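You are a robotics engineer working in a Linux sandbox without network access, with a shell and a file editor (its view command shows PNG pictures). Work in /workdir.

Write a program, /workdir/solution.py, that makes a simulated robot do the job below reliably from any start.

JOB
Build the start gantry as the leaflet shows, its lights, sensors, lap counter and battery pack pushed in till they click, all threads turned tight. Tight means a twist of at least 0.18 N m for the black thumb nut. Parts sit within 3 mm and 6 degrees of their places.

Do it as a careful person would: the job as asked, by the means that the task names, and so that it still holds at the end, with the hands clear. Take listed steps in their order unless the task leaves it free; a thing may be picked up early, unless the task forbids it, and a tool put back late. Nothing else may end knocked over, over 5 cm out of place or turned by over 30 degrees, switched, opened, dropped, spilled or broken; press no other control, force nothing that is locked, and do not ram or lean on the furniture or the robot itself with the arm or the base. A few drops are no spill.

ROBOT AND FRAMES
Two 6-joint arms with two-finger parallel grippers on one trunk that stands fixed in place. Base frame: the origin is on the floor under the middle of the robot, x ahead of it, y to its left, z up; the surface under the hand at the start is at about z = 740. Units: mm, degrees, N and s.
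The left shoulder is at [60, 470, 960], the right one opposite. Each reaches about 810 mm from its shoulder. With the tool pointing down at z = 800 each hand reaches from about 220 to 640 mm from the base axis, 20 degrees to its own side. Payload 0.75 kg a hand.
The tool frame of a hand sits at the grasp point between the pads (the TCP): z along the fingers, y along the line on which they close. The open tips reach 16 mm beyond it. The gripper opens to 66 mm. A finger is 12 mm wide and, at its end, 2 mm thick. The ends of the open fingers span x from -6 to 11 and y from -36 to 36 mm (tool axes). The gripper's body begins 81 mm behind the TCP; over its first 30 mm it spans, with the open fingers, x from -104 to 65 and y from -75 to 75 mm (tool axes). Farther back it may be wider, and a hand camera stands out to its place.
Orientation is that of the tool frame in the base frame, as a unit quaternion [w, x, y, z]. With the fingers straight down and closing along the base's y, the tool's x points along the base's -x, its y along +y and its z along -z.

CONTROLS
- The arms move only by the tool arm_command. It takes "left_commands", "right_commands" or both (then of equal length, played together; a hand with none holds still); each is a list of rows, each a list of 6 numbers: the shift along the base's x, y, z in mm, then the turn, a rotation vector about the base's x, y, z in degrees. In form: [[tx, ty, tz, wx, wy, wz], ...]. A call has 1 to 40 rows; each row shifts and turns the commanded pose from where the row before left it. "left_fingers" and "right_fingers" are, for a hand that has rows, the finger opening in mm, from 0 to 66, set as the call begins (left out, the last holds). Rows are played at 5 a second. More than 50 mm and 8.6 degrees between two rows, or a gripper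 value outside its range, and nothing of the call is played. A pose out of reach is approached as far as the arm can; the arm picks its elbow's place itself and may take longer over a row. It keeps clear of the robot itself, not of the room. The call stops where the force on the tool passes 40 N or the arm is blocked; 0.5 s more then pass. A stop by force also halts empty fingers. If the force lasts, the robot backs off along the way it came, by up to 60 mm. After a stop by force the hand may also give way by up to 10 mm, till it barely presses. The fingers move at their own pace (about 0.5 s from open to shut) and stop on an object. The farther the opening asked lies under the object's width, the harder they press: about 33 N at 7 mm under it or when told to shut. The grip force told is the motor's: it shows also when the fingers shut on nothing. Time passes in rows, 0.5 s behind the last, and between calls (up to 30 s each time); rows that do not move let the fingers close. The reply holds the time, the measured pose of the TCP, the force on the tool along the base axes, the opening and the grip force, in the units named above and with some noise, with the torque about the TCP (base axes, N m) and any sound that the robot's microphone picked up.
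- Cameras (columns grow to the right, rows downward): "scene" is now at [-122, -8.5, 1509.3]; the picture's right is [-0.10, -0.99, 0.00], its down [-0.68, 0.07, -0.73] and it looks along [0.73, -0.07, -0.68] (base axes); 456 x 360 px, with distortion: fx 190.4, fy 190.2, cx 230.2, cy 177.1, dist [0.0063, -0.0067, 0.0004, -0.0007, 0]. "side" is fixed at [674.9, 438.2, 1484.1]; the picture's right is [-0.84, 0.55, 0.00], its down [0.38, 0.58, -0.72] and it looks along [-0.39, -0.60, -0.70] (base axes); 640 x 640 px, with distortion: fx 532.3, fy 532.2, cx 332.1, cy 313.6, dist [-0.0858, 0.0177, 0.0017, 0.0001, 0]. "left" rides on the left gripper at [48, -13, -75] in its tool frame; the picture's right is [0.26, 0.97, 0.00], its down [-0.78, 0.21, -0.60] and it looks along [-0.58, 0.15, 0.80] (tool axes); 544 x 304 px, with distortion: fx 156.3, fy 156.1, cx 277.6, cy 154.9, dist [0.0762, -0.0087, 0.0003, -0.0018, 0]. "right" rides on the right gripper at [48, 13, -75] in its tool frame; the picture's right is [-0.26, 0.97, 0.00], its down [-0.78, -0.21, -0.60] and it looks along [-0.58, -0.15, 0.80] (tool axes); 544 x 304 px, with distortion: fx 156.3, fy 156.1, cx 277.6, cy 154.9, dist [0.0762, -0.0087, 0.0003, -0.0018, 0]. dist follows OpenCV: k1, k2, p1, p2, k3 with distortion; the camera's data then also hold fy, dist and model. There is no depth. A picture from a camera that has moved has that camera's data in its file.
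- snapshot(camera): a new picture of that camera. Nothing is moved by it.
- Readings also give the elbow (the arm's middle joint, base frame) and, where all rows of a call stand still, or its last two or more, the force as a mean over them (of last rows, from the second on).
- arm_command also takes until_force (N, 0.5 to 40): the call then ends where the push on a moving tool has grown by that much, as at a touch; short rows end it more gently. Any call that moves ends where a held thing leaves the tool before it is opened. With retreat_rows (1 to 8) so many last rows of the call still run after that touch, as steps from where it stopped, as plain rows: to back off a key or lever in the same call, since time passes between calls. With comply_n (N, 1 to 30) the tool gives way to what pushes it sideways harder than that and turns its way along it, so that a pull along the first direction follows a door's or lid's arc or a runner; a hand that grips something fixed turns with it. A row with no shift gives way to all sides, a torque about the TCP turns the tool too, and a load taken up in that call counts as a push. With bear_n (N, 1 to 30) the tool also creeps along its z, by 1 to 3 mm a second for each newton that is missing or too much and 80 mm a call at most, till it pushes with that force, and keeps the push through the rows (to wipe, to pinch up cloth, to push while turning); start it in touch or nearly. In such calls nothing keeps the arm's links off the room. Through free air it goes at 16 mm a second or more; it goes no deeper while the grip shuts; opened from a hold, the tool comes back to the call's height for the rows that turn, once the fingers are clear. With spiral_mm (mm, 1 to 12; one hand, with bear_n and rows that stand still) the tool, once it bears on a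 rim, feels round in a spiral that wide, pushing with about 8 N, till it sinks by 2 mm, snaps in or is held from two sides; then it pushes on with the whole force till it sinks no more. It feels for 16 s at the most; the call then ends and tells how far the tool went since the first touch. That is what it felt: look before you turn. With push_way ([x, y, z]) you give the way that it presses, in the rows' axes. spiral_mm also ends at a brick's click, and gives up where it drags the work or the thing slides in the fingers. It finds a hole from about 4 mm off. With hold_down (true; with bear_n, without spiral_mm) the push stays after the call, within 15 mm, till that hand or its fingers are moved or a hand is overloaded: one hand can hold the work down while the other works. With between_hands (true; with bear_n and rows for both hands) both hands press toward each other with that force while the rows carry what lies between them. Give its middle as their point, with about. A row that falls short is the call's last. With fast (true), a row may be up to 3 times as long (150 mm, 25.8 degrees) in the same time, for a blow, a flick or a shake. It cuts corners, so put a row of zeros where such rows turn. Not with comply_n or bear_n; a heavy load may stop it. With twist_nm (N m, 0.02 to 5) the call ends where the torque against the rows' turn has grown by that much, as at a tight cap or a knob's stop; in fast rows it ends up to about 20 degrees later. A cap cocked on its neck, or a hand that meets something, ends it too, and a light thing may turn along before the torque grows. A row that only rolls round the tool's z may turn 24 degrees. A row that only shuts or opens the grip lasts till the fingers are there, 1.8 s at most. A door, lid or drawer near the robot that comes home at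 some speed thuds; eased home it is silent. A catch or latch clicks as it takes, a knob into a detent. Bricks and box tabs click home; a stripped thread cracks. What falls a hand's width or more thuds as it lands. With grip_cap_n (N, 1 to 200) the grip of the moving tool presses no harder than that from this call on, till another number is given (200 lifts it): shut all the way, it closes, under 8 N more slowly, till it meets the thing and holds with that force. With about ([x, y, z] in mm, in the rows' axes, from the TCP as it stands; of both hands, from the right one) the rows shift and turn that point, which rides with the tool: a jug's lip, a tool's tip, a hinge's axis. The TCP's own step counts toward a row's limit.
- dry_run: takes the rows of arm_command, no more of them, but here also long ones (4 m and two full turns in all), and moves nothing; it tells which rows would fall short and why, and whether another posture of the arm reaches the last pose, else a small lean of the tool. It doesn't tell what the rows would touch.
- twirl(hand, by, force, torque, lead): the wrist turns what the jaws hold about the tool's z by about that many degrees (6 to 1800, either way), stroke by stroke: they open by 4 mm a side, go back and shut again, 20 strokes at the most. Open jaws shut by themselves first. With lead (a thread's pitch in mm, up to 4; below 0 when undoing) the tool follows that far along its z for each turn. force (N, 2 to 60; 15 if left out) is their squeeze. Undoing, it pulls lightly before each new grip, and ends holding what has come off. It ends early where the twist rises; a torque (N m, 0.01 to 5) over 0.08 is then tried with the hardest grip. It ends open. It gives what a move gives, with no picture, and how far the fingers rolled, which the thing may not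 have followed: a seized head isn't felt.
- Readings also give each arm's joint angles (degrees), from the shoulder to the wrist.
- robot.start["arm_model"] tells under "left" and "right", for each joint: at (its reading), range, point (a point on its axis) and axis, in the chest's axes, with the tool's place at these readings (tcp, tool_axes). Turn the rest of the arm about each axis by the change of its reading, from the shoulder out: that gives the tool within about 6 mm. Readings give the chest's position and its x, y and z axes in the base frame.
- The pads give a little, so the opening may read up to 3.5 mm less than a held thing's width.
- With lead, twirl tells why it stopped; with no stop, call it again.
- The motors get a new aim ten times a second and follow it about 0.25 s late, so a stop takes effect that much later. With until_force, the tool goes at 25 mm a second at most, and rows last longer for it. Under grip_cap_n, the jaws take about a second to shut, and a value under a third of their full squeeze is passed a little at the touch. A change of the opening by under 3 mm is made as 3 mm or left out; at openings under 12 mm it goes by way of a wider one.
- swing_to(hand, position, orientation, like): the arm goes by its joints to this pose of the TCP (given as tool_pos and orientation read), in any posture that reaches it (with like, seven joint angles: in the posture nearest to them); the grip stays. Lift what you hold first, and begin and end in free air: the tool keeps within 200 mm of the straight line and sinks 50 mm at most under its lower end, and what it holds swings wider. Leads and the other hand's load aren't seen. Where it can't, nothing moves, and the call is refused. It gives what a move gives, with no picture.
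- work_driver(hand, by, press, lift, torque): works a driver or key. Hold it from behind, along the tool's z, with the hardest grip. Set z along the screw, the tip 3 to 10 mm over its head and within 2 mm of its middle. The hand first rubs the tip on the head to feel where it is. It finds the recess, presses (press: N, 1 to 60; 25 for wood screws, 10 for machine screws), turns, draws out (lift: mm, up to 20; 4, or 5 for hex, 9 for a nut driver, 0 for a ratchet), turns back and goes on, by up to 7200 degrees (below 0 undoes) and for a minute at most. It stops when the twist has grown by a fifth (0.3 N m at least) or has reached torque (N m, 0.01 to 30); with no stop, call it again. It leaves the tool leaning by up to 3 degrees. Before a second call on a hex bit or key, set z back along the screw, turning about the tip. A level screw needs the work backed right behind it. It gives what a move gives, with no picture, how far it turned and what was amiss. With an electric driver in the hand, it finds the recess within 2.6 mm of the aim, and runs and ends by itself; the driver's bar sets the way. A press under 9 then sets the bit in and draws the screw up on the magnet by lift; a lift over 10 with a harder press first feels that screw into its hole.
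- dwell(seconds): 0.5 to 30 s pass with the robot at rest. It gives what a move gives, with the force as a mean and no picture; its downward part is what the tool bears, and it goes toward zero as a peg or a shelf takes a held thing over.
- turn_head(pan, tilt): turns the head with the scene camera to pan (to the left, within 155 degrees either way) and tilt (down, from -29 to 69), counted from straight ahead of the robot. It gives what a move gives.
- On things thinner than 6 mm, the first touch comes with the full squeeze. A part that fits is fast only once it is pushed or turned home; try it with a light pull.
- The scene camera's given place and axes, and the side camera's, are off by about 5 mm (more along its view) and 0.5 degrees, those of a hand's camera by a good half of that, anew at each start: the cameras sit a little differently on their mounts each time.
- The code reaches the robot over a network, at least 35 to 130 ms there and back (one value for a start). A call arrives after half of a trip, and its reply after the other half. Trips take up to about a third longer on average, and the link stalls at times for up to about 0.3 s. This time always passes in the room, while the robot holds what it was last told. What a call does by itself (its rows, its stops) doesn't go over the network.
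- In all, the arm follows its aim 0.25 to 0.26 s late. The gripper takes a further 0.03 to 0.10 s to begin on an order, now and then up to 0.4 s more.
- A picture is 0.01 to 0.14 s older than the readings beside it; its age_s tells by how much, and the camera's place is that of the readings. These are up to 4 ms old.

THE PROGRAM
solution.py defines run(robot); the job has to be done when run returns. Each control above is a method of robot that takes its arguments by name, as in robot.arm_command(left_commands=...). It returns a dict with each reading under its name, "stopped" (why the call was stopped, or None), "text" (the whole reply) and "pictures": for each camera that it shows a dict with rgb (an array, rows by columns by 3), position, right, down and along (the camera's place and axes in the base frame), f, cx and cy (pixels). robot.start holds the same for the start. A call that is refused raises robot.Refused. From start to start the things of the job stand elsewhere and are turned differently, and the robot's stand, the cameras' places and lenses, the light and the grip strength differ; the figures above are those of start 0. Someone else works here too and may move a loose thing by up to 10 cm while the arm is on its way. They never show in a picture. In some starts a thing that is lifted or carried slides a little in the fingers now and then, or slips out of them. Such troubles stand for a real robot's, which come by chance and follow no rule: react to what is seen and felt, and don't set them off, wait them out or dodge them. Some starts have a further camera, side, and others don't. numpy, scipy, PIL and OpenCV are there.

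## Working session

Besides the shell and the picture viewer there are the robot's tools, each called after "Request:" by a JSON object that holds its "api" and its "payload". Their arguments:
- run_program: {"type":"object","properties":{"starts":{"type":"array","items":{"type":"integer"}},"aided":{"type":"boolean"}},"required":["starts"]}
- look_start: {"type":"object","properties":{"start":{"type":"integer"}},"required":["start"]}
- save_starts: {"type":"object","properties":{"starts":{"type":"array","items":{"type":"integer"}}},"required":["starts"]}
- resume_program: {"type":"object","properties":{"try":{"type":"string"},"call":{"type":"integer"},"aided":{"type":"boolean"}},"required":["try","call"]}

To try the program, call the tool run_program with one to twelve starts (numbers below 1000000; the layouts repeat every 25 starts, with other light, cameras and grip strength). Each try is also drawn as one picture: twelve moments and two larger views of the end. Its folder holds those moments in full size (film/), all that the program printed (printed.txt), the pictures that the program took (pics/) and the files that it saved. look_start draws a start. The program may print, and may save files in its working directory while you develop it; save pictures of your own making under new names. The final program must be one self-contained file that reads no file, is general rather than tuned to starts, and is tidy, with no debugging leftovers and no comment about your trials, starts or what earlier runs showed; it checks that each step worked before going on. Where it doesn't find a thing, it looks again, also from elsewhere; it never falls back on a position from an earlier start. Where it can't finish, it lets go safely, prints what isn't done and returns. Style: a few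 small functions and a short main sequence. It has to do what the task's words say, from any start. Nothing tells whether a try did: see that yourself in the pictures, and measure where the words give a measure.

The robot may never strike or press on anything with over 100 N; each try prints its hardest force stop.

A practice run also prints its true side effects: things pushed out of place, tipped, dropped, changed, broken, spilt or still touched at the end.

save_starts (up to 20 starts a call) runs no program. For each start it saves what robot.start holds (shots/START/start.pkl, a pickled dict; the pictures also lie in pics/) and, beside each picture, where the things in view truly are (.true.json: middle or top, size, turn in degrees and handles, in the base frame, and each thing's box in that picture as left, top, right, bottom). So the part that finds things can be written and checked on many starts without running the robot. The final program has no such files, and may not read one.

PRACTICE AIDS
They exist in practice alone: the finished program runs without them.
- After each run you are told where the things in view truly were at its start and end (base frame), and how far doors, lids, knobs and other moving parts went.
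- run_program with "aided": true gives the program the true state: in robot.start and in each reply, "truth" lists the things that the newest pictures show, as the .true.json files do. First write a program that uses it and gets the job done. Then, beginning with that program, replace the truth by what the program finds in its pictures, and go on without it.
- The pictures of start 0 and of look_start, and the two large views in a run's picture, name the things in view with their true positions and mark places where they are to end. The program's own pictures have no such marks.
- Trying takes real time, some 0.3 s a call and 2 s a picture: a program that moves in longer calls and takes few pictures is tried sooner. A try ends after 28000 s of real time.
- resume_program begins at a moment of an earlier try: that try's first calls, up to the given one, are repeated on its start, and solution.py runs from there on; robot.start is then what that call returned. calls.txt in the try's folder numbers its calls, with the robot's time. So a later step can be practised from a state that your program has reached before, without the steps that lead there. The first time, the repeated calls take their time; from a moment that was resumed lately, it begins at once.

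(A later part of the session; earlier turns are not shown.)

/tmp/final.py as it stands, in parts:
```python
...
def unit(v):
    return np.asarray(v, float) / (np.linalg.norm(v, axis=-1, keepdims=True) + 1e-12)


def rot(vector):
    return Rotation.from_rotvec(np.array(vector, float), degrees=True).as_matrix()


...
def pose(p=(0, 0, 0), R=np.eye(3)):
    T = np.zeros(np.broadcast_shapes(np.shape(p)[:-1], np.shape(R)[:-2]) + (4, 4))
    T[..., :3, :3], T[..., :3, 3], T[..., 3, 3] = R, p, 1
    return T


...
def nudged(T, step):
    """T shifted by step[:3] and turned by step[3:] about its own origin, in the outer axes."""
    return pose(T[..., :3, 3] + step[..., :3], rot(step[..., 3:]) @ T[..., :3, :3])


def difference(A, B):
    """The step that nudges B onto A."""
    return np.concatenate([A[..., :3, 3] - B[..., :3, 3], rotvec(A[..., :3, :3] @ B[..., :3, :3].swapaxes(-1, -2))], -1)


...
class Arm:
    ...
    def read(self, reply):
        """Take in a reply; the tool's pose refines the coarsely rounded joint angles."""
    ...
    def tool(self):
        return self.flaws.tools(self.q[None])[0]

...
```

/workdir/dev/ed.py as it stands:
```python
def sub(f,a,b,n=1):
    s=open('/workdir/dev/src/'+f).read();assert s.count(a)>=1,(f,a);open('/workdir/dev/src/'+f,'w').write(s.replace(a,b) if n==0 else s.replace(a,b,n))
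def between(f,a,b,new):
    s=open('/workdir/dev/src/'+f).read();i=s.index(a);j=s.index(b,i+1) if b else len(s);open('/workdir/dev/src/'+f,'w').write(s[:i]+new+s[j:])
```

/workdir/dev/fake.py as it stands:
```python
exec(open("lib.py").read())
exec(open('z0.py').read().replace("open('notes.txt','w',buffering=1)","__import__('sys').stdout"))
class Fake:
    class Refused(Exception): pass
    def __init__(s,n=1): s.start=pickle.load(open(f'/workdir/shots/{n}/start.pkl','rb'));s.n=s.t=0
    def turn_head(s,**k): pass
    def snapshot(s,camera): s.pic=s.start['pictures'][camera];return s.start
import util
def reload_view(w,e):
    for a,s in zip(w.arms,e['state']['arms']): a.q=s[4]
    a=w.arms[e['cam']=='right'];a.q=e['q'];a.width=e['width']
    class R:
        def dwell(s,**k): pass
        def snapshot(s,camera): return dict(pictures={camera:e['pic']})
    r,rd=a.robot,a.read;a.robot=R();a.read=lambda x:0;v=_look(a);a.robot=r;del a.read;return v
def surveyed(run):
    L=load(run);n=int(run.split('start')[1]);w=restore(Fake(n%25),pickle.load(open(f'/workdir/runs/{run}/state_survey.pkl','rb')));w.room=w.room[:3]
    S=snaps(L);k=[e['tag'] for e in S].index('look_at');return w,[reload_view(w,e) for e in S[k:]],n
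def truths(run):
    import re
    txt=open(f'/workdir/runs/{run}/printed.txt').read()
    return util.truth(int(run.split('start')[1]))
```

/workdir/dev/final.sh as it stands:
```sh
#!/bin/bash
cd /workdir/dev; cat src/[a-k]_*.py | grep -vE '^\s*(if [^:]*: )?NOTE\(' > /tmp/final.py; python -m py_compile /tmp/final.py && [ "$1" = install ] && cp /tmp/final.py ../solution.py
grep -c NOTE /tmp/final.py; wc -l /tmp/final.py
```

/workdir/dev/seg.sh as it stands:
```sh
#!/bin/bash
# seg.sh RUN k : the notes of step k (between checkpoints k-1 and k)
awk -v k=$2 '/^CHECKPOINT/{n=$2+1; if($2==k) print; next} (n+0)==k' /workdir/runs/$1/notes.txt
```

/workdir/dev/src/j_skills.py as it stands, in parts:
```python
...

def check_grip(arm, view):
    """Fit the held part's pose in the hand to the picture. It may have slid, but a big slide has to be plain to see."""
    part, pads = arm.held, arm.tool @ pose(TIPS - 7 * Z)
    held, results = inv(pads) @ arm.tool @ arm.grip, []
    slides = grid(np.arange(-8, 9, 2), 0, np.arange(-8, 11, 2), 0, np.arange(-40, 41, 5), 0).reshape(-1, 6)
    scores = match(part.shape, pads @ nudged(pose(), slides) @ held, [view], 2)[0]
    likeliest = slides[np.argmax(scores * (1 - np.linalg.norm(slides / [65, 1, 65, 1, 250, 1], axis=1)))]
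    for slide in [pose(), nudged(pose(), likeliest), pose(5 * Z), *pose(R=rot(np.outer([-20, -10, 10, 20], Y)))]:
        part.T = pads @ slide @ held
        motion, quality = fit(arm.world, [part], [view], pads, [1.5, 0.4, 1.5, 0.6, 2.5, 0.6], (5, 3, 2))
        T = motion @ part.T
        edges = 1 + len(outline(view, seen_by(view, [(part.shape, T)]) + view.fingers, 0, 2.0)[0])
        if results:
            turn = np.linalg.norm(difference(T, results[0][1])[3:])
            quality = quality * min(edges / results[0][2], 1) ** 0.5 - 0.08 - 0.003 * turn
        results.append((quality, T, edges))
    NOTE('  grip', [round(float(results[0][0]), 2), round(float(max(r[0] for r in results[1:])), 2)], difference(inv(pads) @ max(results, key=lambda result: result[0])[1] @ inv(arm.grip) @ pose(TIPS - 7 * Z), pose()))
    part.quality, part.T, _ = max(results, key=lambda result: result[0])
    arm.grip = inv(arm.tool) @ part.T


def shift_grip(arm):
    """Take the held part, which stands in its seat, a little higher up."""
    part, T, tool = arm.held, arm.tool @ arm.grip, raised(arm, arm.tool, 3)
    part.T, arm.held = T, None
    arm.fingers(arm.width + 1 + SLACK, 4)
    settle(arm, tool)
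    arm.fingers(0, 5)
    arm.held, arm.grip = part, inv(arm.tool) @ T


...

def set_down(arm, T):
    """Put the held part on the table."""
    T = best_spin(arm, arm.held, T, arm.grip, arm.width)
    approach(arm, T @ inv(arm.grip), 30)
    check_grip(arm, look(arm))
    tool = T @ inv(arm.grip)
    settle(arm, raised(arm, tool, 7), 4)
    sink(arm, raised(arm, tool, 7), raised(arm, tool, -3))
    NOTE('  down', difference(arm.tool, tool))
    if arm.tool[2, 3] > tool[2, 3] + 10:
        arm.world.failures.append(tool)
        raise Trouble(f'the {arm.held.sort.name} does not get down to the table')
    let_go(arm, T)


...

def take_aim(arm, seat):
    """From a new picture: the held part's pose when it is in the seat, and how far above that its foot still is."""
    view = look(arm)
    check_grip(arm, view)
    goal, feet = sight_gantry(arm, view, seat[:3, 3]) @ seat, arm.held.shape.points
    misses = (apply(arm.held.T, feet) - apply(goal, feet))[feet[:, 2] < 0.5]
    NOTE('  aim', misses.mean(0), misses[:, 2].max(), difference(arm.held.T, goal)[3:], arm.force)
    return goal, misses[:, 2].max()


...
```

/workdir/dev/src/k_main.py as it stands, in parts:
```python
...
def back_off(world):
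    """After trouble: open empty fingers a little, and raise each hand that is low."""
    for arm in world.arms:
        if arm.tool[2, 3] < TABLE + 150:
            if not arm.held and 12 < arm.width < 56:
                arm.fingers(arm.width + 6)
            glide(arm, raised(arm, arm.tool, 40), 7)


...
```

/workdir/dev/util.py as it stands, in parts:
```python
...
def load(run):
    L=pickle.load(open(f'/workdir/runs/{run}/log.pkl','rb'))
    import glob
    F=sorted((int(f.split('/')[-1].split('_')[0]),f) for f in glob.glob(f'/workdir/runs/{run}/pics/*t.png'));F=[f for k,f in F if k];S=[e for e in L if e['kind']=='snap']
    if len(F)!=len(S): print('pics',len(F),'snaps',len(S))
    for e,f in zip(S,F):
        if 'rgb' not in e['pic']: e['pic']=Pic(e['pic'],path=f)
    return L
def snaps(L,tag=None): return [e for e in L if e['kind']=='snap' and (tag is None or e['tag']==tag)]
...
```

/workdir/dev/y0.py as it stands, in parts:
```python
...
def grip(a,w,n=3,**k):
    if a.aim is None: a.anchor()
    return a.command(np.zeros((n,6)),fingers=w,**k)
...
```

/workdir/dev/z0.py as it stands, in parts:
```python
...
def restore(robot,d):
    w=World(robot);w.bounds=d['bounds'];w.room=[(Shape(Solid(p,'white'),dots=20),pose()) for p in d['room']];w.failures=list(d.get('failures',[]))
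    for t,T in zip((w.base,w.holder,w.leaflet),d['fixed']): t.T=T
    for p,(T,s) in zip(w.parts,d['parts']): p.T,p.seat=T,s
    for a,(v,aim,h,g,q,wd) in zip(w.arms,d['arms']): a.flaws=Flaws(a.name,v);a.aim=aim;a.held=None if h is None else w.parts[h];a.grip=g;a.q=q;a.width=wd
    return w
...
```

```bash
cd /workdir/dev; ./seg.sh 036_start326 1 | sed -n '/^plan/,$p' | cut -c1-170 | head -60; python - <<'EOF'
import pickle,numpy as np
np.set_printoptions(precision=1,suppress=True,linewidth=200)
L=pickle.load(open('/workdir/runs/036_start326/log.pkl','rb'))
for e in L:
    if e['kind']=='cmd' and 255<e['t']<305: print(e['call'],e['t'],e['by'][-3:],'n',e['n'],'q',e['q'],'F',e['F'],'M',np.round(e['M'],2).tolist(),'w',e['w'],'aim',None if e['aim'] is None else e['aim'][:3,3])
EOF
```

```text
plan post 0.32 left 22 None
 # 30 call 115 t 250.80
pick post left lean 15.15 0.80 1.26 [-0.3, 0.3, -1.8, 0.2, 0.6, -0.4]
    settle [0.3, -0.8, 0.4, -0.0, -0.2, -0.0]
    settle [0.2, 0.5, -0.0, 0.1, 0.1, 0.0]
  miss [0.2, 0.1, -1.0, -0.1, 0.1, -0.1]
  miss [0.4, 0.5, 0.3, -0.1, 0.0, -0.0]
  width 21.10 22
plan post 0.16 left 22.10 None
 # 31 call 126 t 270.20
  grip [0.42, 0.32] [0.5, -0.5, 2.0, -1.2, 2.2, 0.3]
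  gantry 0.87 [-0.4, -0.1, 0.4, 0.2, -0.2, 0.0]
  aim [0.0, -4.1, 41.4] 42.08 [-2.4, 1.3, -0.7] [2.9, -3.7, -0.8]
    settle [-2.7, 0.6, -13.5, 0.8, 0.5, -0.2]
    settle [-2.6, 5.3, -13.1, 1.1, 1.2, -0.1]
    settle [-3.0, 5.4, -12.4, 1.3, 1.3, 0.0]
** TROUBLE something is in the way of the left hand 
      * lag left [-4.3, 6.8, -35.4, 2.4, 2.5, -0.0] [40.0, 39.0, 69.0, 11.0, 64.0, 125.0] t 280.90
** TROUBLE the left arm is held back 
      * lag left [-5.1, 5.5, -33.0, 2.4, 2.5, 0.0] [40.0, 39.0, 66.0, 11.0, 69.0, 126.0] t 283.80
** TROUBLE the left arm is held back 
      * lag left [-4.7, 4.9, -34.0, 2.5, 2.6, 0.1] [40.0, 39.0, 63.0, 10.0, 75.0, 128.0] t 286.70
** TROUBLE the left arm is held back 
plan post 0.16 left 22.20 None
 # 32 call 140 t 307.40
  grip [0.47, 0.46] [-1.3, -0.1, 2.3, 0.3, -0.6, 0.1]
  gantry 0.92 [0.5, 0.1, 0.5, 0.0, -0.2, -0.0]
  aim [-0.4, 0.7, 40.5] 40.77 [0.5, 1.1, 0.2] [4.3, -4.3, 0.9]
    settle [-3.6, 1.6, -10.7, 0.5, 1.1, 0.2]
    settle [1.1, -0.6, 5.4, -0.1, -0.4, -0.3]
    settle [2.6, -1.1, 4.6, -0.2, -0.6, -0.3]
 # 33 call 145 t 317.60
  grip [0.52, 0.46] [-0.7, 0.0, 1.1, -1.1, -0.3, -0.0]
  gantry 0.92 [-0.8, 0.3, 0.5, 0.0, -0.4, 0.2]
  aim [-3.1, -0.0, 17.5] 17.81 [-0.8, 1.0, -0.2] [-0.2, -0.6, 5.4]
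    settle [3.0, 0.2, 2.5, -0.2, -0.4, -0.1]
    settle [2.8, 0.5, 4.0, -0.3, -0.3, 0.1]
    settle [3.0, 0.3, 2.7, -0.1, -0.5, -0.0]
  probe [-1.1, -1.0, 1.4, 0.0, 0.2, -0.2] [-3.0, 1.3, 6.3]
 # 34 call 151 t 329.30
  grip [0.47, 0.48] [-5.1, 0.8, 12.8, -0.6, 1.5, -0.2]
  gantry 0.92 [0.2, 0.0, 0.4, -0.0, -0.3, 0.0]
  aim [-1.6, -2.1, 0.8] 1.19 [-0.5, -1.3, -0.2] [-2.1, 1.7, 6.6]
  feed -2.00 [-1.2, -2.0, 2.4, -0.3, -0.3, -0.5] [-6.1, 6.7, 6.4]
 # 35 call 154 t 332.80
  grip [0.72, 0.6] [-0.6, 0.8, 1.4, 1.7, 0.3, 0.1]
  gantry 0.90 [-0.2, -0.3, 0.4, 0.0, -0.2, -0.1]
  aim [-0.4, -0.5, -1.1] -0.67 [1.5, -0.8, -0.1] [-5.2, 5.1, 6.8]
 # 36 call 159 t 339.90
  gantry 0.91 [-0.0, 0.2, 0.3, 0.1, -0.2, 0.0]
  left 0.85 [-0.0, -0.2, -1.7, -0.1, -0.4, -0.3]
CHECKPOINT 1 call 159 t 339.90 cpu 75
118 257.0 ['pick', 'settle', 'play'] n 9 q [21.6 28.7 96.3 20.4 55.9 80.7] F [ 0.6 -0.3  2.3] M [0.12, 0.19, -0.07] w 31.0 aim [453.1 251.  834.6]
119 258.8 ['pick', 'sink', 'play'] n 6 q [21.7 29.8 96.7 20.5 54.4 80.4] F [1.1 1.  2.2] M [0.1, 0.21, -0.12] w 31.0 aim [453.3 251.3 822.5]
120 260.6 ['pick', 'sink', 'play'] n 6 q [21.7 31.4 97.  20.9 52.7 79.7] F [0.4 0.5 3.1] M [0.1, 0.2, -0.1] w 31.0 aim [453.4 251.3 810.5]
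121 262.5 ['next_move', 'pick', 'fingers'] n 5 q [21.7 31.4 97.1 21.2 52.7 79.5] F [-0.1 -0.1  5.2] M [0.18, 0.09, -0.06] w 21.1 aim [453.4 251.3 810.5]
122 264.5 ['glide', 'follow', 'play'] n 7 q [21.8 26.6 95.6 19.6 58.3 82.2] F [ 0.9 -0.7 -5.4] M [-0.08, -0.21, 0.12] w 21.1 aim [458.6 249.1 869.6]
123 268.3 ['travel', 'follow', 'play'] n 11 q [ 38.8  39.9  69.8  15.2  61.8 121.8] F [-7.   5.4  0.3] M [-0.09, -0.05, 0.04] w 21.1 aim [463.8  86.1 867.5]
127 274.0 ['enter', 'settle', 'play'] n 9 q [ 39.6  39.8  70.7  12.2  60.1 124.3] F [-6.9  5.9 17.3] M [0.27, 0.3, -0.12] w 21.2 aim [459.8  88.3 844.6]
128 276.4 ['enter', 'settle', 'play'] n 9 q [ 40.1  40.   70.6  12.   59.4 124.6] F [-8.6  6.3 22.4] M [0.19, 0.28, -0.12] w 21.2 aim [457.4  89.  832.9]
129 278.9 ['enter', 'settle', 'play'] n 9 q [ 40.   40.   70.6  12.2  59.1 124.4] F [-3.4  4.6 25.3] M [0.16, 0.33, -0.11] w 21.2 aim [456.   91.5 826.9]
130 280.9 ['glide', 'follow', 'play'] n 7 q [ 40.   39.3  68.8  11.5  64.  125.3] F [ 2.4 -1.6 -5.8] M [-0.18, -0.12, 0.04] w 21.2 aim [461.4  83.5 894.8]
132 283.8 ['glide', 'follow', 'play'] n 7 q [ 40.1  38.7  66.3  10.8  69.3 126.4] F [ 1.6 -1.1 -5.9] M [-0.18, -0.09, 0.09] w 21.2 aim [458.6  88.4 909.1]
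134 286.7 ['glide', 'follow', 'play'] n 7 q [ 40.1  38.8  62.9  10.2  75.  127.5] F [ 2.1 -2.6 -5.5] M [-0.15, -0.14, 0.05] w 21.2 aim [455.8  92.3 925.9]
136 297.0 ['travel', 'follow', 'play'] n 40 q [43.6 40.1 65.2  0.1 69.9 -6. ] F [-2.4  1.9 -0.7] M [-0.18, -0.07, 0.04] w 21.2 aim [454.5  91.3 880. ]
```

```bash
cd /workdir/dev; rm -rf src_v1; cp -r src src_v1; cat > /tmp/e1.py <<'EOF'
exec(open('/workdir/dev/ed.py').read())
f='j_skills.py'
sub(f,'''    for slide in [pose(), nudged(pose(), likeliest), pose(5 * Z), *pose(R=rot(np.outer([-20, -10, 10, 20], Y)))]:
''','''    sunk = pose(np.outer([5, 10, 15, 20], unit(pads[2, :3] * [-1, 0, -1])))
    for slide in [pose(), nudged(pose(), likeliest), *sunk, *pose(R=rot(np.outer([-20, -10, 10, 20], Y)))]:
''')
EOF
python /tmp/e1.py; cat > t81.py <<'EOF'
exec(open("fake.py").read())
import sys,re
def NOTE(*a): pass
new=check_grip
s=open('src_v1/j_skills.py').read();exec(s[s.index('def check_grip'):s.index('def shift_grip')]);old=check_grip
tot=0
for run in sys.argv[1:]:
    n=int(run.split('start')[1]);S=snaps(load(run));tables={}
    for i,e in enumerate(S):
        if e['tag'] not in('take_aim','set_down'): continue
        if len(sys.argv)>2 and S[i-1]['tag']=='take_aim' and i%3: continue
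        out=[]
        for f in(old,new):
            w=restore(Fake(n%25),e['state']);a=w.arms[e['cam']=='right']
            if f is old: v=reload_view(w,e)
            a.q,a.width=e['q'],e['width'];g=a.grip.copy();f(a,v);out.append((a.held.quality,a.grip))
        tot+=1;m=pose(a.held.shape.middle);d=difference(out[1][1]@m,out[0][1]@m)
        if np.linalg.norm(d[:3])>1 or len(sys.argv)==2:
            tr=''
            if e.get('truth'):
                c=a.tool@out[1][1]@[*a.held.shape.middle,1];tr=min((np.array(x['centre'])-c[:3] for x in e['truth'] if 'centre' in x),key=np.linalg.norm).round(1)
            print(run,i,a.held.sort.name,'old %.2f new %.2f'%(out[0][0],out[1][0]),'change',d.round(1),'truth-new',tr,flush=True)
print('checked',tot)
EOF
python t81.py 036_start326; grep -h "^    settle" ../runs/034_*/notes.txt | tr -d '[],' | awk '{m=sqrt($2*$2+$3*$3+$4*$4); n++; if(m>5) printf "%.1f ",m} END{print "of",n}'
```

```text
036_start326 31 post old 0.43 new 0.65 change [-5.3  1.3 19.2  0.1  6.  -0.1] truth-new [-7.7 11.5  1.6]
036_start326 32 post old 0.47 new 0.55 change [-3.2  0.3 10.5  0.   2.8  0. ] truth-new [-8.  11.4 -5. ]
036_start326 33 post old 0.52 new 0.63 change [-4.2  1.  13.4  0.4  3.2  0.3] truth-new [-8.  11.2 -0.9]
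036_start326 34 post old 0.48 new 0.55 change [ 0.3 -0.2  0.9  1.   1.3  0.1] truth-new [-8.1 11.5  0.6]
036_start326 35 post old 0.73 new 0.73 change [0. 0. 0. 0. 0. 0.] truth-new [-7.2 12.3  0.7]
036_start326 38 post old 0.84 new 0.84 change [0. 0. 0. 0. 0. 0.] truth-new [-6.9 10.9  2.4]
036_start326 40 post old 0.80 new 0.80 change [0. 0. 0. 0. 0. 0.] truth-new [-6.1 11.1  3. ]
036_start326 41 post old 0.78 new 0.78 change [0. 0. 0. 0. 0. 0.] truth-new [-5.6 11.9  3.4]
036_start326 42 post old 0.76 new 0.76 change [0. 0. 0. 0. 0. 0.] truth-new [-6.1 11.6  3.2]
036_start326 43 post old 0.79 new 0.79 change [0. 0. 0. 0. 0. 0.] truth-new [-5.5 11.7  3.5]
checked 10
7.9 5.6 6.4 7.2 6.7 5.2 5.5 5.7 5.3 5.5 of 1302
```

```bash
cd /workdir/runs; A=($(ls -d 034_* 033_start30[2389])); cd ../dev; (timeout 560 python t81.py ${A[@]:0:8} > /tmp/a.txt 2>&1 & timeout 560 python t81.py ${A[@]:8} > /tmp/b.txt 2>&1; wait); cat /tmp/a.txt /tmp/b.txt
```

```text
checked 214
034_start319 120 lane sensor old 0.66 new 0.67 change [-0.6 -0.2  1.2  0.   0.1 -0. ] truth-new 
034_start320 106 lane sensor old 0.74 new 0.74 change [-0.6 -0.   0.9  0.1 -0.2  0.1] truth-new 
034_start336 91 lane sensor old 0.68 new 0.69 change [-1.9 -0.8  2.9  0.3 -0.6  0.4] truth-new 
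checked 225
```

```bash
cd /workdir/dev; cat > /tmp/e1.py <<'EOF'
exec(open('/workdir/dev/ed.py').read())
sub('k_main.py','''    """After trouble: open empty fingers a little, and raise each hand that is low."""
    for arm in world.arms:
''','''    """After trouble: drop the trim, open empty fingers a little, and raise each hand that is low."""
    for arm in world.arms:
        arm.trim, arm.trims = 0, 0
''')
EOF
python /tmp/e1.py; python dry.py 033_start300 2>&1 | tail -1; ./final.sh install; python unused.py; cp ../solution.py final_v2.py; diff final_v1.py final_v2.py; awk 'length>120' final_v2.py | wc -l
```

```text
033_start300 t 1709 calls 803 cpu 84
0
2012 /tmp/final.py
long fit_edges 38
long plan 34
long pick 29
attrs set()
undefined {'least_squares', 're', 'np', 'ConvexHull', 'suppress', 'Rotation', 'cv2'}
1594c1594,1595
<     for slide in [pose(), nudged(pose(), likeliest), pose(5 * Z), *pose(R=rot(np.outer([-20, -10, 10, 20], Y)))]:
---
>     sunk = pose(np.outer([5, 10, 15, 20], unit(pads[2, :3] * [-1, 0, -1])))
>     for slide in [pose(), nudged(pose(), likeliest), *sunk, *pose(R=rot(np.outer([-20, -10, 10, 20], Y)))]:
1907c1908
<     """After trouble: open empty fingers a little, and raise each hand that is low."""
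---
>     """After trouble: drop the trim, open empty fingers a little, and raise each hand that is low."""
1908a1910
>         arm.trim, arm.trims = 0, 0
0
```

Request:
{"api": "run_program", "payload": {"starts": [337,338,339,340,341,342,343,344,345,346,347,351]}}

```text
start 337: the program ran to its end; ended at 2360 s after 1115 calls; force stops 0; side effects: none; picture: runs/037_start337/film.png
truly, at the start (base frame, mm): gantry beam middle [319.0, -95.0, 748.0], turned -99.0 degrees; gantry post middle [333.0, 189.0, 793.0], turned -75.0 degrees; gantry post middle [484.0, 201.0, 793.0], turned -82.0 degrees; black thumb nut middle [395.0, 220.0, 747.0], turned -108.0 degrees; black thumb nut middle [445.0, 273.0, 747.0], turned -27.0 degrees; lane sensor middle [291.0, 106.0, 750.0], turned 164.0 degrees; lane sensor middle [385.0, -490.0, 750.0], turned -137.0 degrees; red start light middle [269.0, -411.0, 752.0], turned 157.0 degrees; yellow start light middle [439.0, -479.0, 752.0], turned 87.0 degrees; green start light middle [277.0, -308.0, 752.0], turned 73.0 degrees; lap counter middle [405.0, -336.0, 766.0], turned -90.0 degrees; battery pack middle [486.0, -309.0, 749.0], turned 33.0 degrees; start line base middle [435.0, -65.0, 753.0], turned -90.0 degrees; leaflet middle [626.0, -285.0, 873.0], turned -90.0 degrees
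truly, at the end (base frame, mm): gantry beam middle [461.0, -65.0, 834.0], turned -90.0 degrees; gantry post middle [460.0, 85.0, 799.0], turned -1.0 degrees; gantry post middle [460.0, -215.0, 799.0], turned -92.0 degrees; black thumb nut middle [460.0, 85.0, 849.0], turned -141.0 degrees; black thumb nut middle [460.0, -215.0, 849.0], turned -69.0 degrees; lane sensor middle [460.0, 23.0, 839.0], turned -180.0 degrees; lane sensor middle [461.0, -153.0, 839.0], turned -178.0 degrees; red start light middle [461.0, -25.0, 851.0], turned -154.0 degrees; yellow start light middle [461.0, -65.0, 851.0], turned 175.0 degrees; green start light middle [461.0, -105.0, 851.0], turned -153.0 degrees; lap counter middle [402.0, 75.0, 770.0], turned -90.0 degrees; battery pack middle [403.0, -213.0, 771.0], turned 90.0 degrees; leaflet middle [624.0, -298.0, 873.0], turned -89.0 degrees
truly, parts that move: pedal bin lid turns from 0 (shut) to 94 (open) degrees: -0 at the start, -0 to -0 on the way, -0 at the end
Trying again, because there is no free way.
Trying again, because the post is out of reach.
The start gantry is built.

start 338: the program ran to its end; ended at 1857 s after 925 calls; force stops 0; side effects: none; picture: runs/037_start338/film.png
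truly, at the start (base frame, mm): gantry beam middle [268.0, -1.0, 748.0], turned 93.0 degrees; gantry post middle [373.0, 149.0, 793.0], turned -89.0 degrees; gantry post middle [531.0, 275.0, 793.0], turned -54.0 degrees; black thumb nut middle [357.0, 231.0, 747.0], turned 26.0 degrees; black thumb nut middle [489.0, 172.0, 747.0], turned -120.0 degrees; lane sensor middle [481.0, -376.0, 750.0], turned 32.0 degrees; lane sensor middle [496.0, -297.0, 750.0], turned 29.0 degrees; red start light middle [464.0, -449.0, 752.0], turned -17.0 degrees; yellow start light middle [388.0, -449.0, 752.0], turned -33.0 degrees; green start light middle [409.0, -292.0, 766.0], turned -106.0 degrees; lap counter middle [249.0, -418.0, 749.0], turned 84.0 degrees; battery pack middle [262.0, -224.0, 749.0], turned -4.0 degrees; start line base middle [435.0, -65.0, 753.0], turned -90.0 degrees; leaflet middle [632.0, -293.0, 873.0], turned -91.0 degrees
truly, at the end (base frame, mm): gantry beam middle [461.0, -65.0, 834.0], turned -90.0 degrees; gantry post middle [460.0, 85.0, 799.0], turned 89.0 degrees; gantry post middle [461.0, -215.0, 799.0], turned -90.0 degrees; black thumb nut middle [461.0, -215.0, 849.0], turned -72.0 degrees; black thumb nut middle [460.0, 85.0, 849.0], turned -97.0 degrees; lane sensor middle [460.0, 23.0, 839.0], turned -172.0 degrees; lane sensor middle [461.0, -153.0, 839.0], turned -180.0 degrees; red start light middle [460.0, -25.0, 851.0], turned -162.0 degrees; yellow start light middle [461.0, -65.0, 851.0], turned -167.0 degrees; green start light middle [461.0, -105.0, 851.0], turned -11.0 degrees; lap counter middle [402.0, 75.0, 770.0], turned -90.0 degrees; battery pack middle [402.0, -213.0, 771.0], turned 91.0 degrees; leaflet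 middle [632.0, -293.0, 873.0], turned -91.0 degrees
truly, parts that move: pedal bin lid turns from 0 (shut) to 94 (open) degrees: -0 at the start, -0 to -0 on the way, -0 at the end
Trying again, because the battery pack is not where it was.
The start gantry is built.

start 339: the program ran to its end; ended at 2281 s after 1127 calls; force stops 0; side effects: none; picture: runs/037_start339/film.png
truly, at the start (base frame, mm): gantry beam middle [342.0, -20.0, 748.0], turned -96.0 degrees; gantry post middle [597.0, 137.0, 793.0], turned -118.0 degrees; gantry post middle [498.0, 264.0, 793.0], turned -101.0 degrees; black thumb nut middle [298.0, 226.0, 747.0], turned 133.0 degrees; black thumb nut middle [489.0, 146.0, 747.0], turned 6.0 degrees; lane sensor middle [319.0, -412.0, 750.0], turned -20.0 degrees; lane sensor middle [492.0, -473.0, 750.0], turned 142.0 degrees; red start light middle [464.0, -263.0, 752.0], turned 93.0 degrees; yellow start light middle [522.0, -321.0, 752.0], turned 1.0 degrees; green start light middle [309.0, -328.0, 752.0], turned 118.0 degrees; lap counter middle [297.0, -256.0, 749.0], turned -170.0 degrees; battery pack middle [424.0, -478.0, 749.0], turned 7.0 degrees; start line base middle [485.0, -65.0, 753.0], turned -90.0 degrees; leaflet middle [668.0, -272.0, 873.0], turned -90.0 degrees
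truly, at the end (base frame, mm): gantry beam middle [511.0, -65.0, 834.0], turned -90.0 degrees; gantry post middle [510.0, -215.0, 799.0], turned -1.0 degrees; gantry post middle [510.0, 85.0, 799.0], turned -1.0 degrees; black thumb nut middle [510.0, -215.0, 849.0], turned -67.0 degrees; black thumb nut middle [510.0, 85.0, 849.0], turned -120.0 degrees; lane sensor middle [511.0, -153.0, 839.0], turned 129.0 degrees; lane sensor middle [511.0, 23.0, 839.0], turned -165.0 degrees; red start light middle [511.0, -25.0, 851.0], turned 108.0 degrees; yellow start light middle [511.0, -65.0, 851.0], turned 168.0 degrees; green start light middle [511.0, -105.0, 851.0], turned 169.0 degrees; lap counter middle [453.0, 75.0, 770.0], turned -90.0 degrees; battery pack middle [452.0, -213.0, 770.0], turned 89.0 degrees
truly, parts that move: pedal bin lid turns from 0 (shut) to 94 (open) degrees: -0 at the start, -0 to -0 on the way, -0 at the end
Trying again, because the lap counter is not where it was.
The start gantry is built.

start 340: the program ran to its end; ended at 1897 s after 942 calls; force stops 0; side effects: none; picture: runs/037_start340/film.png
truly, at the start (base frame, mm): gantry beam middle [309.0, -46.0, 748.0], turned -88.0 degrees; gantry post middle [528.0, 166.0, 793.0], turned -125.0 degrees; gantry post middle [352.0, 173.0, 793.0], turned -103.0 degrees; black thumb nut middle [401.0, 161.0, 747.0], turned 39.0 degrees; black thumb nut middle [286.0, 187.0, 747.0], turned -6.0 degrees; lane sensor middle [426.0, -541.0, 750.0], turned -151.0 degrees; lane sensor middle [250.0, 19.0, 750.0], turned -107.0 degrees; red start light middle [379.0, -433.0, 752.0], turned -118.0 degrees; yellow start light middle [402.0, -488.0, 752.0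], turned 2.0 degrees; green start light middle [491.0, -452.0, 752.0], turned -104.0 degrees; lap counter middle [469.0, -375.0, 752.0], turned 137.0 degrees; battery pack middle [244.0, -288.0, 749.0], turned -50.0 degrees; start line base middle [435.0, -65.0, 753.0], turned -90.0 degrees; leaflet middle [632.0, -289.0, 873.0], turned -90.0 degrees
truly, at the end (base frame, mm): gantry beam middle [461.0, -65.0, 834.0], turned -90.0 degrees; gantry post middle [460.0, -215.0, 799.0], turned 89.0 degrees; gantry post middle [460.0, 85.0, 799.0], turned -1.0 degrees; black thumb nut middle [460.0, -215.0, 849.0], turned 23.0 degrees; black thumb nut middle [460.0, 85.0, 849.0], turned 113.0 degrees; lane sensor middle [461.0, -153.0, 839.0], turned -179.0 degrees; lane sensor middle [461.0, 23.0, 839.0], turned 96.0 degrees; red start light middle [461.0, -25.0, 851.0], turned -119.0 degrees; yellow start light middle [461.0, -65.0, 851.0], turned -166.0 degrees; green start light middle [461.0, -105.0, 851.0], turned -174.0 degrees; lap counter middle [402.0, 75.0, 770.0], turned -90.0 degrees; battery pack middle [403.0, -213.0, 771.0], turned 90.0 degrees; leaflet middle [632.0, -289.0, 873.0], turned -90.0 degrees
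The start gantry is built.

start 341: the program ran to its end; ended at 2137 s after 1027 calls; force stops 0; side effects: none; picture: runs/037_start341/film.png
truly, at the start (base frame, mm): gantry beam middle [328.0, 33.0, 748.0], turned -96.0 degrees; gantry post middle [546.0, 197.0, 793.0], turned -58.0 degrees; gantry post middle [417.0, 269.0, 793.0], turned -93.0 degrees; black thumb nut middle [582.0, 149.0, 747.0], turned -92.0 degrees; black thumb nut middle [335.0, 245.0, 747.0], turned -179.0 degrees; lane sensor middle [255.0, -151.0, 750.0], turned 17.0 degrees; lane sensor middle [265.0, -270.0, 750.0], turned 48.0 degrees; red start light middle [425.0, -450.0, 752.0], turned -35.0 degrees; yellow start light middle [444.0, -357.0, 756.0], turned -41.0 degrees; green start light middle [375.0, -369.0, 773.0], turned -125.0 degrees; lap counter middle [469.0, -284.0, 752.0], turned -158.0 degrees; battery pack middle [492.0, -380.0, 749.0], turned 169.0 degrees; start line base middle [435.0, -65.0, 753.0], turned -90.0 degrees; leaflet middle [626.0, -285.0, 873.0], turned -90.0 degrees
truly, at the end (base frame, mm): gantry beam middle [461.0, -65.0, 834.0], turned -90.0 degrees; gantry post middle [461.0, -215.0, 799.0], turned 90.0 degrees; gantry post middle [461.0, 85.0, 799.0], turned -1.0 degrees; black thumb nut middle [461.0, -215.0, 849.0], turned -95.0 degrees; black thumb nut middle [461.0, 85.0, 849.0], turned -123.0 degrees; lane sensor middle [462.0, -153.0, 839.0], turned 171.0 degrees; lane sensor middle [461.0, 23.0, 839.0], turned -150.0 degrees; red start light middle [461.0, -24.0, 851.0], turned -173.0 degrees; yellow start light middle [461.0, -65.0, 851.0], turned -159.0 degrees; green start light middle [461.0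, -104.0, 851.0], turned -163.0 degrees; lap counter middle [403.0, 75.0, 770.0], turned -90.0 degrees; battery pack middle [403.0, -212.0, 771.0], turned 90.0 degrees; leaflet middle [626.0, -285.0, 873.0], turned -90.0 degrees
truly, parts that move: pedal bin lid turns from 0 (shut) to 94 (open) degrees: -0 at the start, -0 to -0 on the way, -0 at the end
Trying again, because the lap counter is not where it was.
Trying again, because the thumb nut is not where it was.
Trying again, because the red light is not where it was.
The start gantry is built.

start 342: the program ran to its end; ended at 2069 s after 1003 calls; force stops 0; side effects: none; picture: runs/037_start342/film.png
truly, at the start (base frame, mm): gantry beam middle [294.0, -25.0, 748.0], turned 86.0 degrees; gantry post middle [493.0, 144.0, 793.0], turned -64.0 degrees; gantry post middle [535.0, 251.0, 793.0], turned -57.0 degrees; black thumb nut middle [429.0, 199.0, 747.0], turned -14.0 degrees; black thumb nut middle [379.0, 262.0, 747.0], turned 45.0 degrees; lane sensor middle [254.0, -466.0, 750.0], turned -13.0 degrees; lane sensor middle [385.0, -505.0, 750.0], turned 89.0 degrees; red start light middle [502.0, -355.0, 752.0], turned 165.0 degrees; yellow start light middle [310.0, -234.0, 752.0], turned -92.0 degrees; green start light middle [232.0, -405.0, 752.0], turned 152.0 degrees; lap counter middle [251.0, -308.0, 749.0], turned -91.0 degrees; battery pack middle [481.0, -270.0, 749.0], turned -133.0 degrees; start line base middle [435.0, -65.0, 753.0], turned -90.0 degrees; leaflet middle [635.0, -307.0, 873.0], turned -89.0 degrees
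truly, at the end (base frame, mm): gantry beam middle [461.0, -65.0, 834.0], turned -90.0 degrees; gantry post middle [461.0, -215.0, 799.0], turned -91.0 degrees; gantry post middle [460.0, 85.0, 799.0], turned -1.0 degrees; black thumb nut middle [460.0, 85.0, 849.0], turned -107.0 degrees; black thumb nut middle [461.0, -215.0, 849.0], turned -142.0 degrees; lane sensor middle [461.0, -153.0, 839.0], turned 117.0 degrees; lane sensor middle [461.0, 23.0, 839.0], turned -143.0 degrees; red start light middle [461.0, -25.0, 851.0], turned -65.0 degrees; yellow start light middle [461.0, -65.0, 851.0], turned 169.0 degrees; green start light middle [461.0, -105.0, 851.0], turned 131.0 degrees; lap counter middle [402.0, 75.0, 770.0], turned -90.0 degrees; battery pack middle [403.0, -213.0, 770.0], turned 89.0 degrees; leaflet middle [635.0, -307.0, 873.0], turned -89.0 degrees
truly, parts that move: pedal bin lid turns from 0 (shut) to 94 (open) degrees: -0 at the start, -0 to -0 on the way, -0 at the end
The start gantry is built.

start 343: the program ran to its end; ended at 1965 s after 968 calls; force stops 0; side effects: none; picture: runs/037_start343/film.png
truly, at the start (base frame, mm): gantry beam middle [343.0, -59.0, 748.0], turned -90.0 degrees; gantry post middle [295.0, 47.0, 793.0], turned -119.0 degrees; gantry post middle [401.0, 182.0, 793.0], turned -103.0 degrees; black thumb nut middle [584.0, 148.0, 747.0], turned -108.0 degrees; black thumb nut middle [475.0, 268.0, 747.0], turned 168.0 degrees; lane sensor middle [249.0, -452.0, 750.0], turned -110.0 degrees; lane sensor middle [455.0, -441.0, 750.0], turned 107.0 degrees; red start light middle [281.0, -326.0, 752.0], turned 175.0 degrees; yellow start light middle [402.0, -481.0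, 752.0], turned -94.0 degrees; green start light middle [373.0, -429.0, 752.0], turned -119.0 degrees; lap counter middle [481.0, -333.0, 751.0], turned -49.0 degrees; battery pack middle [267.0, -202.0, 749.0], turned 129.0 degrees; start line base middle [435.0, -65.0, 753.0], turned -90.0 degrees; leaflet middle [629.0, -255.0, 873.0], turned -90.0 degrees
truly, at the end (base frame, mm): gantry beam middle [461.0, -65.0, 834.0], turned -90.0 degrees; gantry post middle [460.0, 85.0, 799.0], turned -1.0 degrees; gantry post middle [461.0, -215.0, 799.0], turned 90.0 degrees; black thumb nut middle [461.0, -214.0, 849.0], turned -81.0 degrees; black thumb nut middle [460.0, 85.0, 849.0], turned -35.0 degrees; lane sensor middle [461.0, -153.0, 839.0], turned -176.0 degrees; lane sensor middle [460.0, 23.0, 839.0], turned -172.0 degrees; red start light middle [461.0, -25.0, 851.0], turned -170.0 degrees; yellow start light middle [461.0, -65.0, 851.0], turned -168.0 degrees; green start light middle [461.0, -105.0, 851.0], turned -125.0 degrees; lap counter middle [402.0, 75.0, 770.0], turned -90.0 degrees; battery pack middle [403.0, -213.0, 770.0], turned 90.0 degrees
truly, parts that move: pedal bin lid turns from 0 (shut) to 94 (open) degrees: -0 at the start, -0 to -0 on the way, -0 at the end
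Trying again, because the green light is not where it was.
The start gantry is built.

start 344: the program ran to its end; ended at 2242 s after 1208 calls; force stops 0; side effects: none; picture: runs/037_start344/film.png
truly, at the start (base frame, mm): gantry beam middle [433.0, -27.0, 748.0], turned 91.0 degrees; gantry post middle [524.0, 158.0, 793.0], turned -95.0 degrees; gantry post middle [647.0, 226.0, 793.0], turned -67.0 degrees; black thumb nut middle [470.0, 323.0, 747.0], turned 67.0 degrees; black thumb nut middle [369.0, 28.0, 747.0], turned -148.0 degrees; lane sensor middle [332.0, -35.0, 750.0], turned 174.0 degrees; lane sensor middle [343.0, -79.0, 750.0], turned 19.0 degrees; red start light middle [589.0, -419.0, 752.0], turned -110.0 degrees; yellow start light middle [538.0, -261.0, 752.0], turned 75.0 degrees; green start light middle [474.0, -426.0, 752.0], turned -69.0 degrees; lap counter middle [432.0, -491.0, 749.0], turned -96.0 degrees; battery pack middle [350.0, -238.0, 749.0], turned 103.0 degrees; start line base middle [535.0, -65.0, 753.0], turned -90.0 degrees
truly, at the end (base frame, mm): gantry beam middle [561.0, -65.0, 834.0], turned -90.0 degrees; gantry post middle [561.0, 85.0, 799.0], turned -1.0 degrees; gantry post middle [561.0, -215.0, 799.0], turned 88.0 degrees; black thumb nut middle [561.0, -215.0, 849.0], turned 98.0 degrees; black thumb nut middle [561.0, 85.0, 849.0], turned -125.0 degrees; lane sensor middle [561.0, -153.0, 839.0], turned -179.0 degrees; lane sensor middle [561.0, 23.0, 839.0], turned 174.0 degrees; red start light middle [561.0, -25.0, 851.0], turned -122.0 degrees; yellow start light middle [561.0, -65.0, 851.0], turned -57.0 degrees; green start light middle [561.0, -105.0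, 851.0], turned -174.0 degrees; lap counter middle [503.0, 75.0, 770.0], turned -90.0 degrees; battery pack middle [503.0, -213.0, 771.0], turned 90.0 degrees
truly, parts that move: pedal bin lid turns from 0 (shut) to 94 (open) degrees: -0 at the start, -0 to -0 on the way, -0 at the end
Trying again, because the thumb nut is not where it was.
Trying again, because the green light is not where it was.
The start gantry is built.

start 345: the program ran to its end; ended at 2078 s after 1073 calls; force stops 0; side effects: none; picture: runs/037_start345/film.png
truly, at the start (base frame, mm): gantry beam middle [327.0, -112.0, 748.0], turned -78.0 degrees; gantry post middle [469.0, 126.0, 793.0], turned -100.0 degrees; gantry post middle [540.0, 101.0, 793.0], turned -108.0 degrees; black thumb nut middle [560.0, 268.0, 747.0], turned 87.0 degrees; black thumb nut middle [438.0, 173.0, 747.0], turned 139.0 degrees; lane sensor middle [389.0, -513.0, 750.0], turned -95.0 degrees; lane sensor middle [461.0, -436.0, 754.0], turned 102.0 degrees; red start light middle [506.0, -499.0, 752.0], turned -77.0 degrees; yellow start light middle [460.0, -307.0, 752.0], turned 115.0 degrees; green start light middle [535.0, -357.0, 752.0], turned -89.0 degrees; lap counter middle [308.0, -361.0, 749.0], turned 69.0 degrees; battery pack middle [536.0, -406.0, 749.0], turned -39.0 degrees; leaflet middle [685.0, -327.0, 873.0], turned -90.0 degrees; start line base middle [485.0, -115.0, 753.0], turned -90.0 degrees
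truly, at the end (base frame, mm): gantry beam middle [511.0, -115.0, 834.0], turned -90.0 degrees; gantry post middle [510.0, 35.0, 799.0], turned -1.0 degrees; gantry post middle [511.0, -264.0, 799.0], turned 89.0 degrees; black thumb nut middle [510.0, 35.0, 849.0], turned 34.0 degrees; black thumb nut middle [511.0, -264.0, 849.0], turned -101.0 degrees; lane sensor middle [511.0, -27.0, 839.0], turned -164.0 degrees; lane sensor middle [512.0, -203.0, 839.0], turned -172.0 degrees; red start light middle [511.0, -75.0, 851.0], turned -56.0 degrees; yellow start light middle [511.0, -115.0, 851.0], turned -162.0 degrees; green start light middle [512.0, -155.0, 851.0], turned 169.0 degrees; lap counter middle [452.0, 25.0, 770.0], turned -90.0 degrees; battery pack middle [453.0, -263.0, 770.0], turned 90.0 degrees
truly, parts that move: pedal bin lid turns from 0 (shut) to 94 (open) degrees: -0 at the start, -0 to -0 on the way, -0 at the end
Trying again, because the lap counter is not where it was.
The start gantry is built.

start 346: the program ran to its end; ended at 2093 s after 1027 calls; force stops 1, the hardest at 40 N; side effects: none; picture: runs/037_start346/film.png
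truly, at the start (base frame, mm): gantry beam middle [288.0, 60.0, 748.0], turned -82.0 degrees; gantry post middle [567.0, 173.0, 793.0], turned -117.0 degrees; gantry post middle [531.0, 247.0, 793.0], turned -99.0 degrees; black thumb nut middle [429.0, 275.0, 747.0], turned -11.0 degrees; black thumb nut middle [287.0, 302.0, 747.0], turned 118.0 degrees; lane sensor middle [459.0, -392.0, 750.0], turned -60.0 degrees; lane sensor middle [501.0, -326.0, 750.0], turned 160.0 degrees; red start light middle [361.0, -439.0, 752.0], turned -78.0 degrees; yellow start light middle [242.0, -269.0, 752.0], turned 5.0 degrees; green start light middle [329.0, -464.0, 752.0], turned -1.0 degrees; lap counter middle [421.0, -425.0, 752.0], turned 103.0 degrees; battery pack middle [249.0, -405.0, 749.0], turned 171.0 degrees; start line base middle [435.0, -65.0, 753.0], turned -90.0 degrees; leaflet middle [607.0, -238.0, 873.0], turned -90.0 degrees
truly, at the end (base frame, mm): gantry beam middle [461.0, -65.0, 834.0], turned -90.0 degrees; gantry post middle [461.0, -215.0, 799.0], turned 179.0 degrees; gantry post middle [461.0, 85.0, 799.0], turned -91.0 degrees; black thumb nut middle [461.0, 85.0, 849.0], turned 117.0 degrees; black thumb nut middle [461.0, -215.0, 849.0], turned 75.0 degrees; lane sensor middle [461.0, -153.0, 839.0], turned 170.0 degrees; lane sensor middle [460.0, 23.0, 839.0], turned -107.0 degrees; red start light middle [461.0, -25.0, 851.0], turned -168.0 degrees; yellow start light middle [461.0, -65.0, 851.0], turned -55.0 degrees; green start light middle [461.0, -105.0, 851.0], turned 169.0 degrees; lap counter middle [403.0, 75.0, 770.0], turned -90.0 degrees; battery pack middle [403.0, -212.0, 770.0], turned 90.0 degrees; leaflet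 middle [607.0, -238.0, 873.0], turned -90.0 degrees
truly, parts that move: pedal bin lid turns from 0 (shut) to 94 (open) degrees: -0 at the start, -0 to -0 on the way, -0 at the end
Trying again, because the yellow light is not where it was.
Trying again, because the yellow light is not where it was.
The start gantry is built.

start 347: the program ran to its end; ended at 2285 s after 1142 calls; force stops 0; side effects: none; picture: runs/037_start347/film.png
truly, at the start (base frame, mm): gantry beam middle [382.0, -98.0, 748.0], turned -94.0 degrees; gantry post middle [577.0, 41.0, 793.0], turned -125.0 degrees; gantry post middle [590.0, 183.0, 793.0], turned -99.0 degrees; black thumb nut middle [477.0, 210.0, 747.0], turned 84.0 degrees; black thumb nut middle [489.0, 125.0, 747.0], turned 97.0 degrees; lane sensor middle [308.0, -298.0, 750.0], turned -98.0 degrees; lane sensor middle [460.0, -319.0, 754.0], turned -160.0 degrees; red start light middle [493.0, -493.0, 752.0], turned 48.0 degrees; yellow start light middle [504.0, -444.0, 756.0], turned -31.0 degrees; green start light middle [298.0, -17.0, 752.0], turned 142.0 degrees; lap counter middle [388.0, -524.0, 749.0], turned -147.0 degrees; battery pack middle [298.0, -431.0, 749.0], turned -148.0 degrees; start line base middle [485.0, -115.0, 753.0], turned -90.0 degrees; leaflet middle [662.0, -315.0, 873.0], turned -91.0 degrees
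truly, at the end (base frame, mm): gantry beam middle [511.0, -115.0, 834.0], turned -90.0 degrees; gantry post middle [511.0, -264.0, 799.0], turned -90.0 degrees; gantry post middle [510.0, 35.0, 799.0], turned 179.0 degrees; black thumb nut middle [511.0, -264.0, 849.0], turned 104.0 degrees; black thumb nut middle [510.0, 35.0, 849.0], turned 0.0 degrees; lane sensor middle [511.0, -203.0, 839.0], turned -176.0 degrees; lane sensor middle [511.0, -27.0, 839.0], turned 157.0 degrees; red start light middle [511.0, -75.0, 851.0], turned -153.0 degrees; yellow start light middle [511.0, -115.0, 851.0], turned -154.0 degrees; green start light middle [511.0, -155.0, 851.0], turned -152.0 degrees; lap counter middle [452.0, 25.0, 770.0], turned -90.0 degrees; battery pack middle [453.0, -263.0, 770.0], turned 90.0 degrees
truly, parts that move: pedal bin lid turns from 0 (shut) to 94 (open) degrees: -0 at the start, -0 to -0 on the way, -0 at the end
Trying again, because something is in the way of the left hand.
Trying again, because the lap counter is not where it was.
The start gantry is built.

start 351: the program ran to its end; ended at 1994 s after 976 calls; force stops 0; side effects: none; picture: runs/037_start351/film.png
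truly, at the start (base frame, mm): gantry beam middle [262.0, -22.0, 748.0], turned -85.0 degrees; gantry post middle [401.0, 189.0, 793.0], turned -120.0 degrees; gantry post middle [451.0, 248.0, 793.0], turned -108.0 degrees; black thumb nut middle [395.0, 322.0, 747.0], turned 41.0 degrees; black thumb nut middle [268.0, 300.0, 747.0], turned 126.0 degrees; lane sensor middle [378.0, -431.0, 750.0], turned -69.0 degrees; lane sensor middle [254.0, -434.0, 750.0], turned 68.0 degrees; red start light middle [429.0, -453.0, 752.0], turned 144.0 degrees; yellow start light middle [487.0, -337.0, 752.0], turned 139.0 degrees; green start light middle [267.0, -325.0, 752.0], turned 122.0 degrees; lap counter middle [428.0, -314.0, 769.0], turned -90.0 degrees; battery pack middle [269.0, -246.0, 749.0], turned -24.0 degrees; start line base middle [435.0, -65.0, 753.0], turned -90.0 degrees; leaflet middle [626.0, -285.0, 873.0], turned -90.0 degrees
truly, at the end (base frame, mm): gantry beam middle [461.0, -64.0, 834.0], turned -90.0 degrees; gantry post middle [461.0, -214.0, 799.0], turned 0.0 degrees; gantry post middle [460.0, 85.0, 799.0], turned -1.0 degrees; black thumb nut middle [460.0, 85.0, 849.0], turned 126.0 degrees; black thumb nut middle [461.0, -214.0, 849.0], turned 42.0 degrees; lane sensor middle [461.0, -152.0, 839.0], turned -169.0 degrees; lane sensor middle [460.0, 24.0, 839.0], turned -140.0 degrees; red start light middle [461.0, -24.0, 851.0], turned -139.0 degrees; yellow start light middle [461.0, -64.0, 851.0], turned 169.0 degrees; green start light middle [461.0, -104.0, 851.0], turned -149.0 degrees; lap counter middle [402.0, 75.0, 770.0], turned -90.0 degrees; battery pack middle [403.0, -213.0, 770.0], turned 89.0 degrees; leaflet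 middle [626.0, -285.0, 873.0], turned -90.0 degrees
truly, parts that move: pedal bin lid turns from 0 (shut) to 94 (open) degrees: -0 at the start, -0 to -0 on the way, -0 at the end
Trying again, because the lane sensor is not where it was.
The start gantry is built.
```

```bash
cd /workdir/runs; awk '$2<520 && $4=="snapshot"{printf "%s@%s ", $1,$2}' 037_start337/calls.txt; echo; awk '{print $4}' 037_start346/calls.txt | sort | uniq -c; grep -n -i -E "stop|force" 037_start346/calls.txt | head; python - <<'EOF'
import glob,cv2,numpy as np,os,json
n=lambda f:int(os.path.basename(f).split('_')[0])
fs=sorted([f for f in glob.glob('037_start337/pics/*.png') if os.path.basename(f)[0].isdigit()],key=n)
print([os.path.basename(f)[:-4] for f in fs[:110]])
EOF
```

```text
6@10.7 9@18.8 12@23.6 16@30.4 20@39.4 24@49.1 28@60.8 32@73.0 35@77.2 39@83.5 43@92.2 47@101.7 51@113.7 55@123.7 58@127.5 62@133.7 65@137.4 68@140.8 71@144.4 75@149.8 78@153.7 82@159.9 86@170.4 89@173.9 92@177.4 95@181.0 98@185.1 101@188.7 104@192.0 107@226.5 113@260.9 118@287.5 122@328.9 125@332.5 128@340.4 131@344.4 134@348.9 137@356.8 140@361.1 145@375.7 148@379.1 151@382.8 154@389.0 159@402.2 162@410.4 167@428.0 172@442.1 175@445.8 178@449.5 181@453.4 184@457.5 187@461.3 190@465.2 193@469.0 196@473.0 200@483.3 203@487.1 206@490.9 209@494.6 212@498.6 215@502.5 218@506.1 
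    707 arm_command
    125 dwell
    126 snapshot
     68 swing_to
      1 turn_head
['000_scene', '000_left', '000_right', '000_side', '007_scene', '011_left', '015_left', '020_left', '025_left', '031_left', '036_left', '042_right', '045_right', '050_right', '056_right', '061_right', '066_right', '071_left', '075_left', '080_left', '083_left', '087_left', '090_left', '095_left', '098_left', '103_left', '108_right', '111_right', '115_right', '118_right', '121_right', '125_right', '128_right', '132_right', '139_right', '146_right', '151_left', '154_left', '157_left', '161_left', '164_left', '167_left', '170_left', '176_right', '179_right', '182_right', '186_right', '191_right', '195_right', '200_right', '206_left', '209_left', '212_left', '215_left', '219_left', '222_left', '225_left', '228_left', '231_left', '236_right', '239_right', '242_right', '245_right', '248_right', '251_right', '254_right', '261_left', '274_left', '278_left', '282_left', '287_left', '293_left', '299_right', '302_right', '305_right', '311_right', '315_right', '320_right', '326_left', '329_left', '332_left', '335_left', '338_left', '341_left', '344_left', '347_left', '352_left', '356_right', '359_right', '362_right', '365_right', '368_right', '371_right', '374_right', '381_left', '392_left', '404_right', '416_right', '421_right', '426_right', '431_right', '436_right', '442_right', '455_right', '459_right', '463_right', '469_right', '474_right', '481_left', '493_left']
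```

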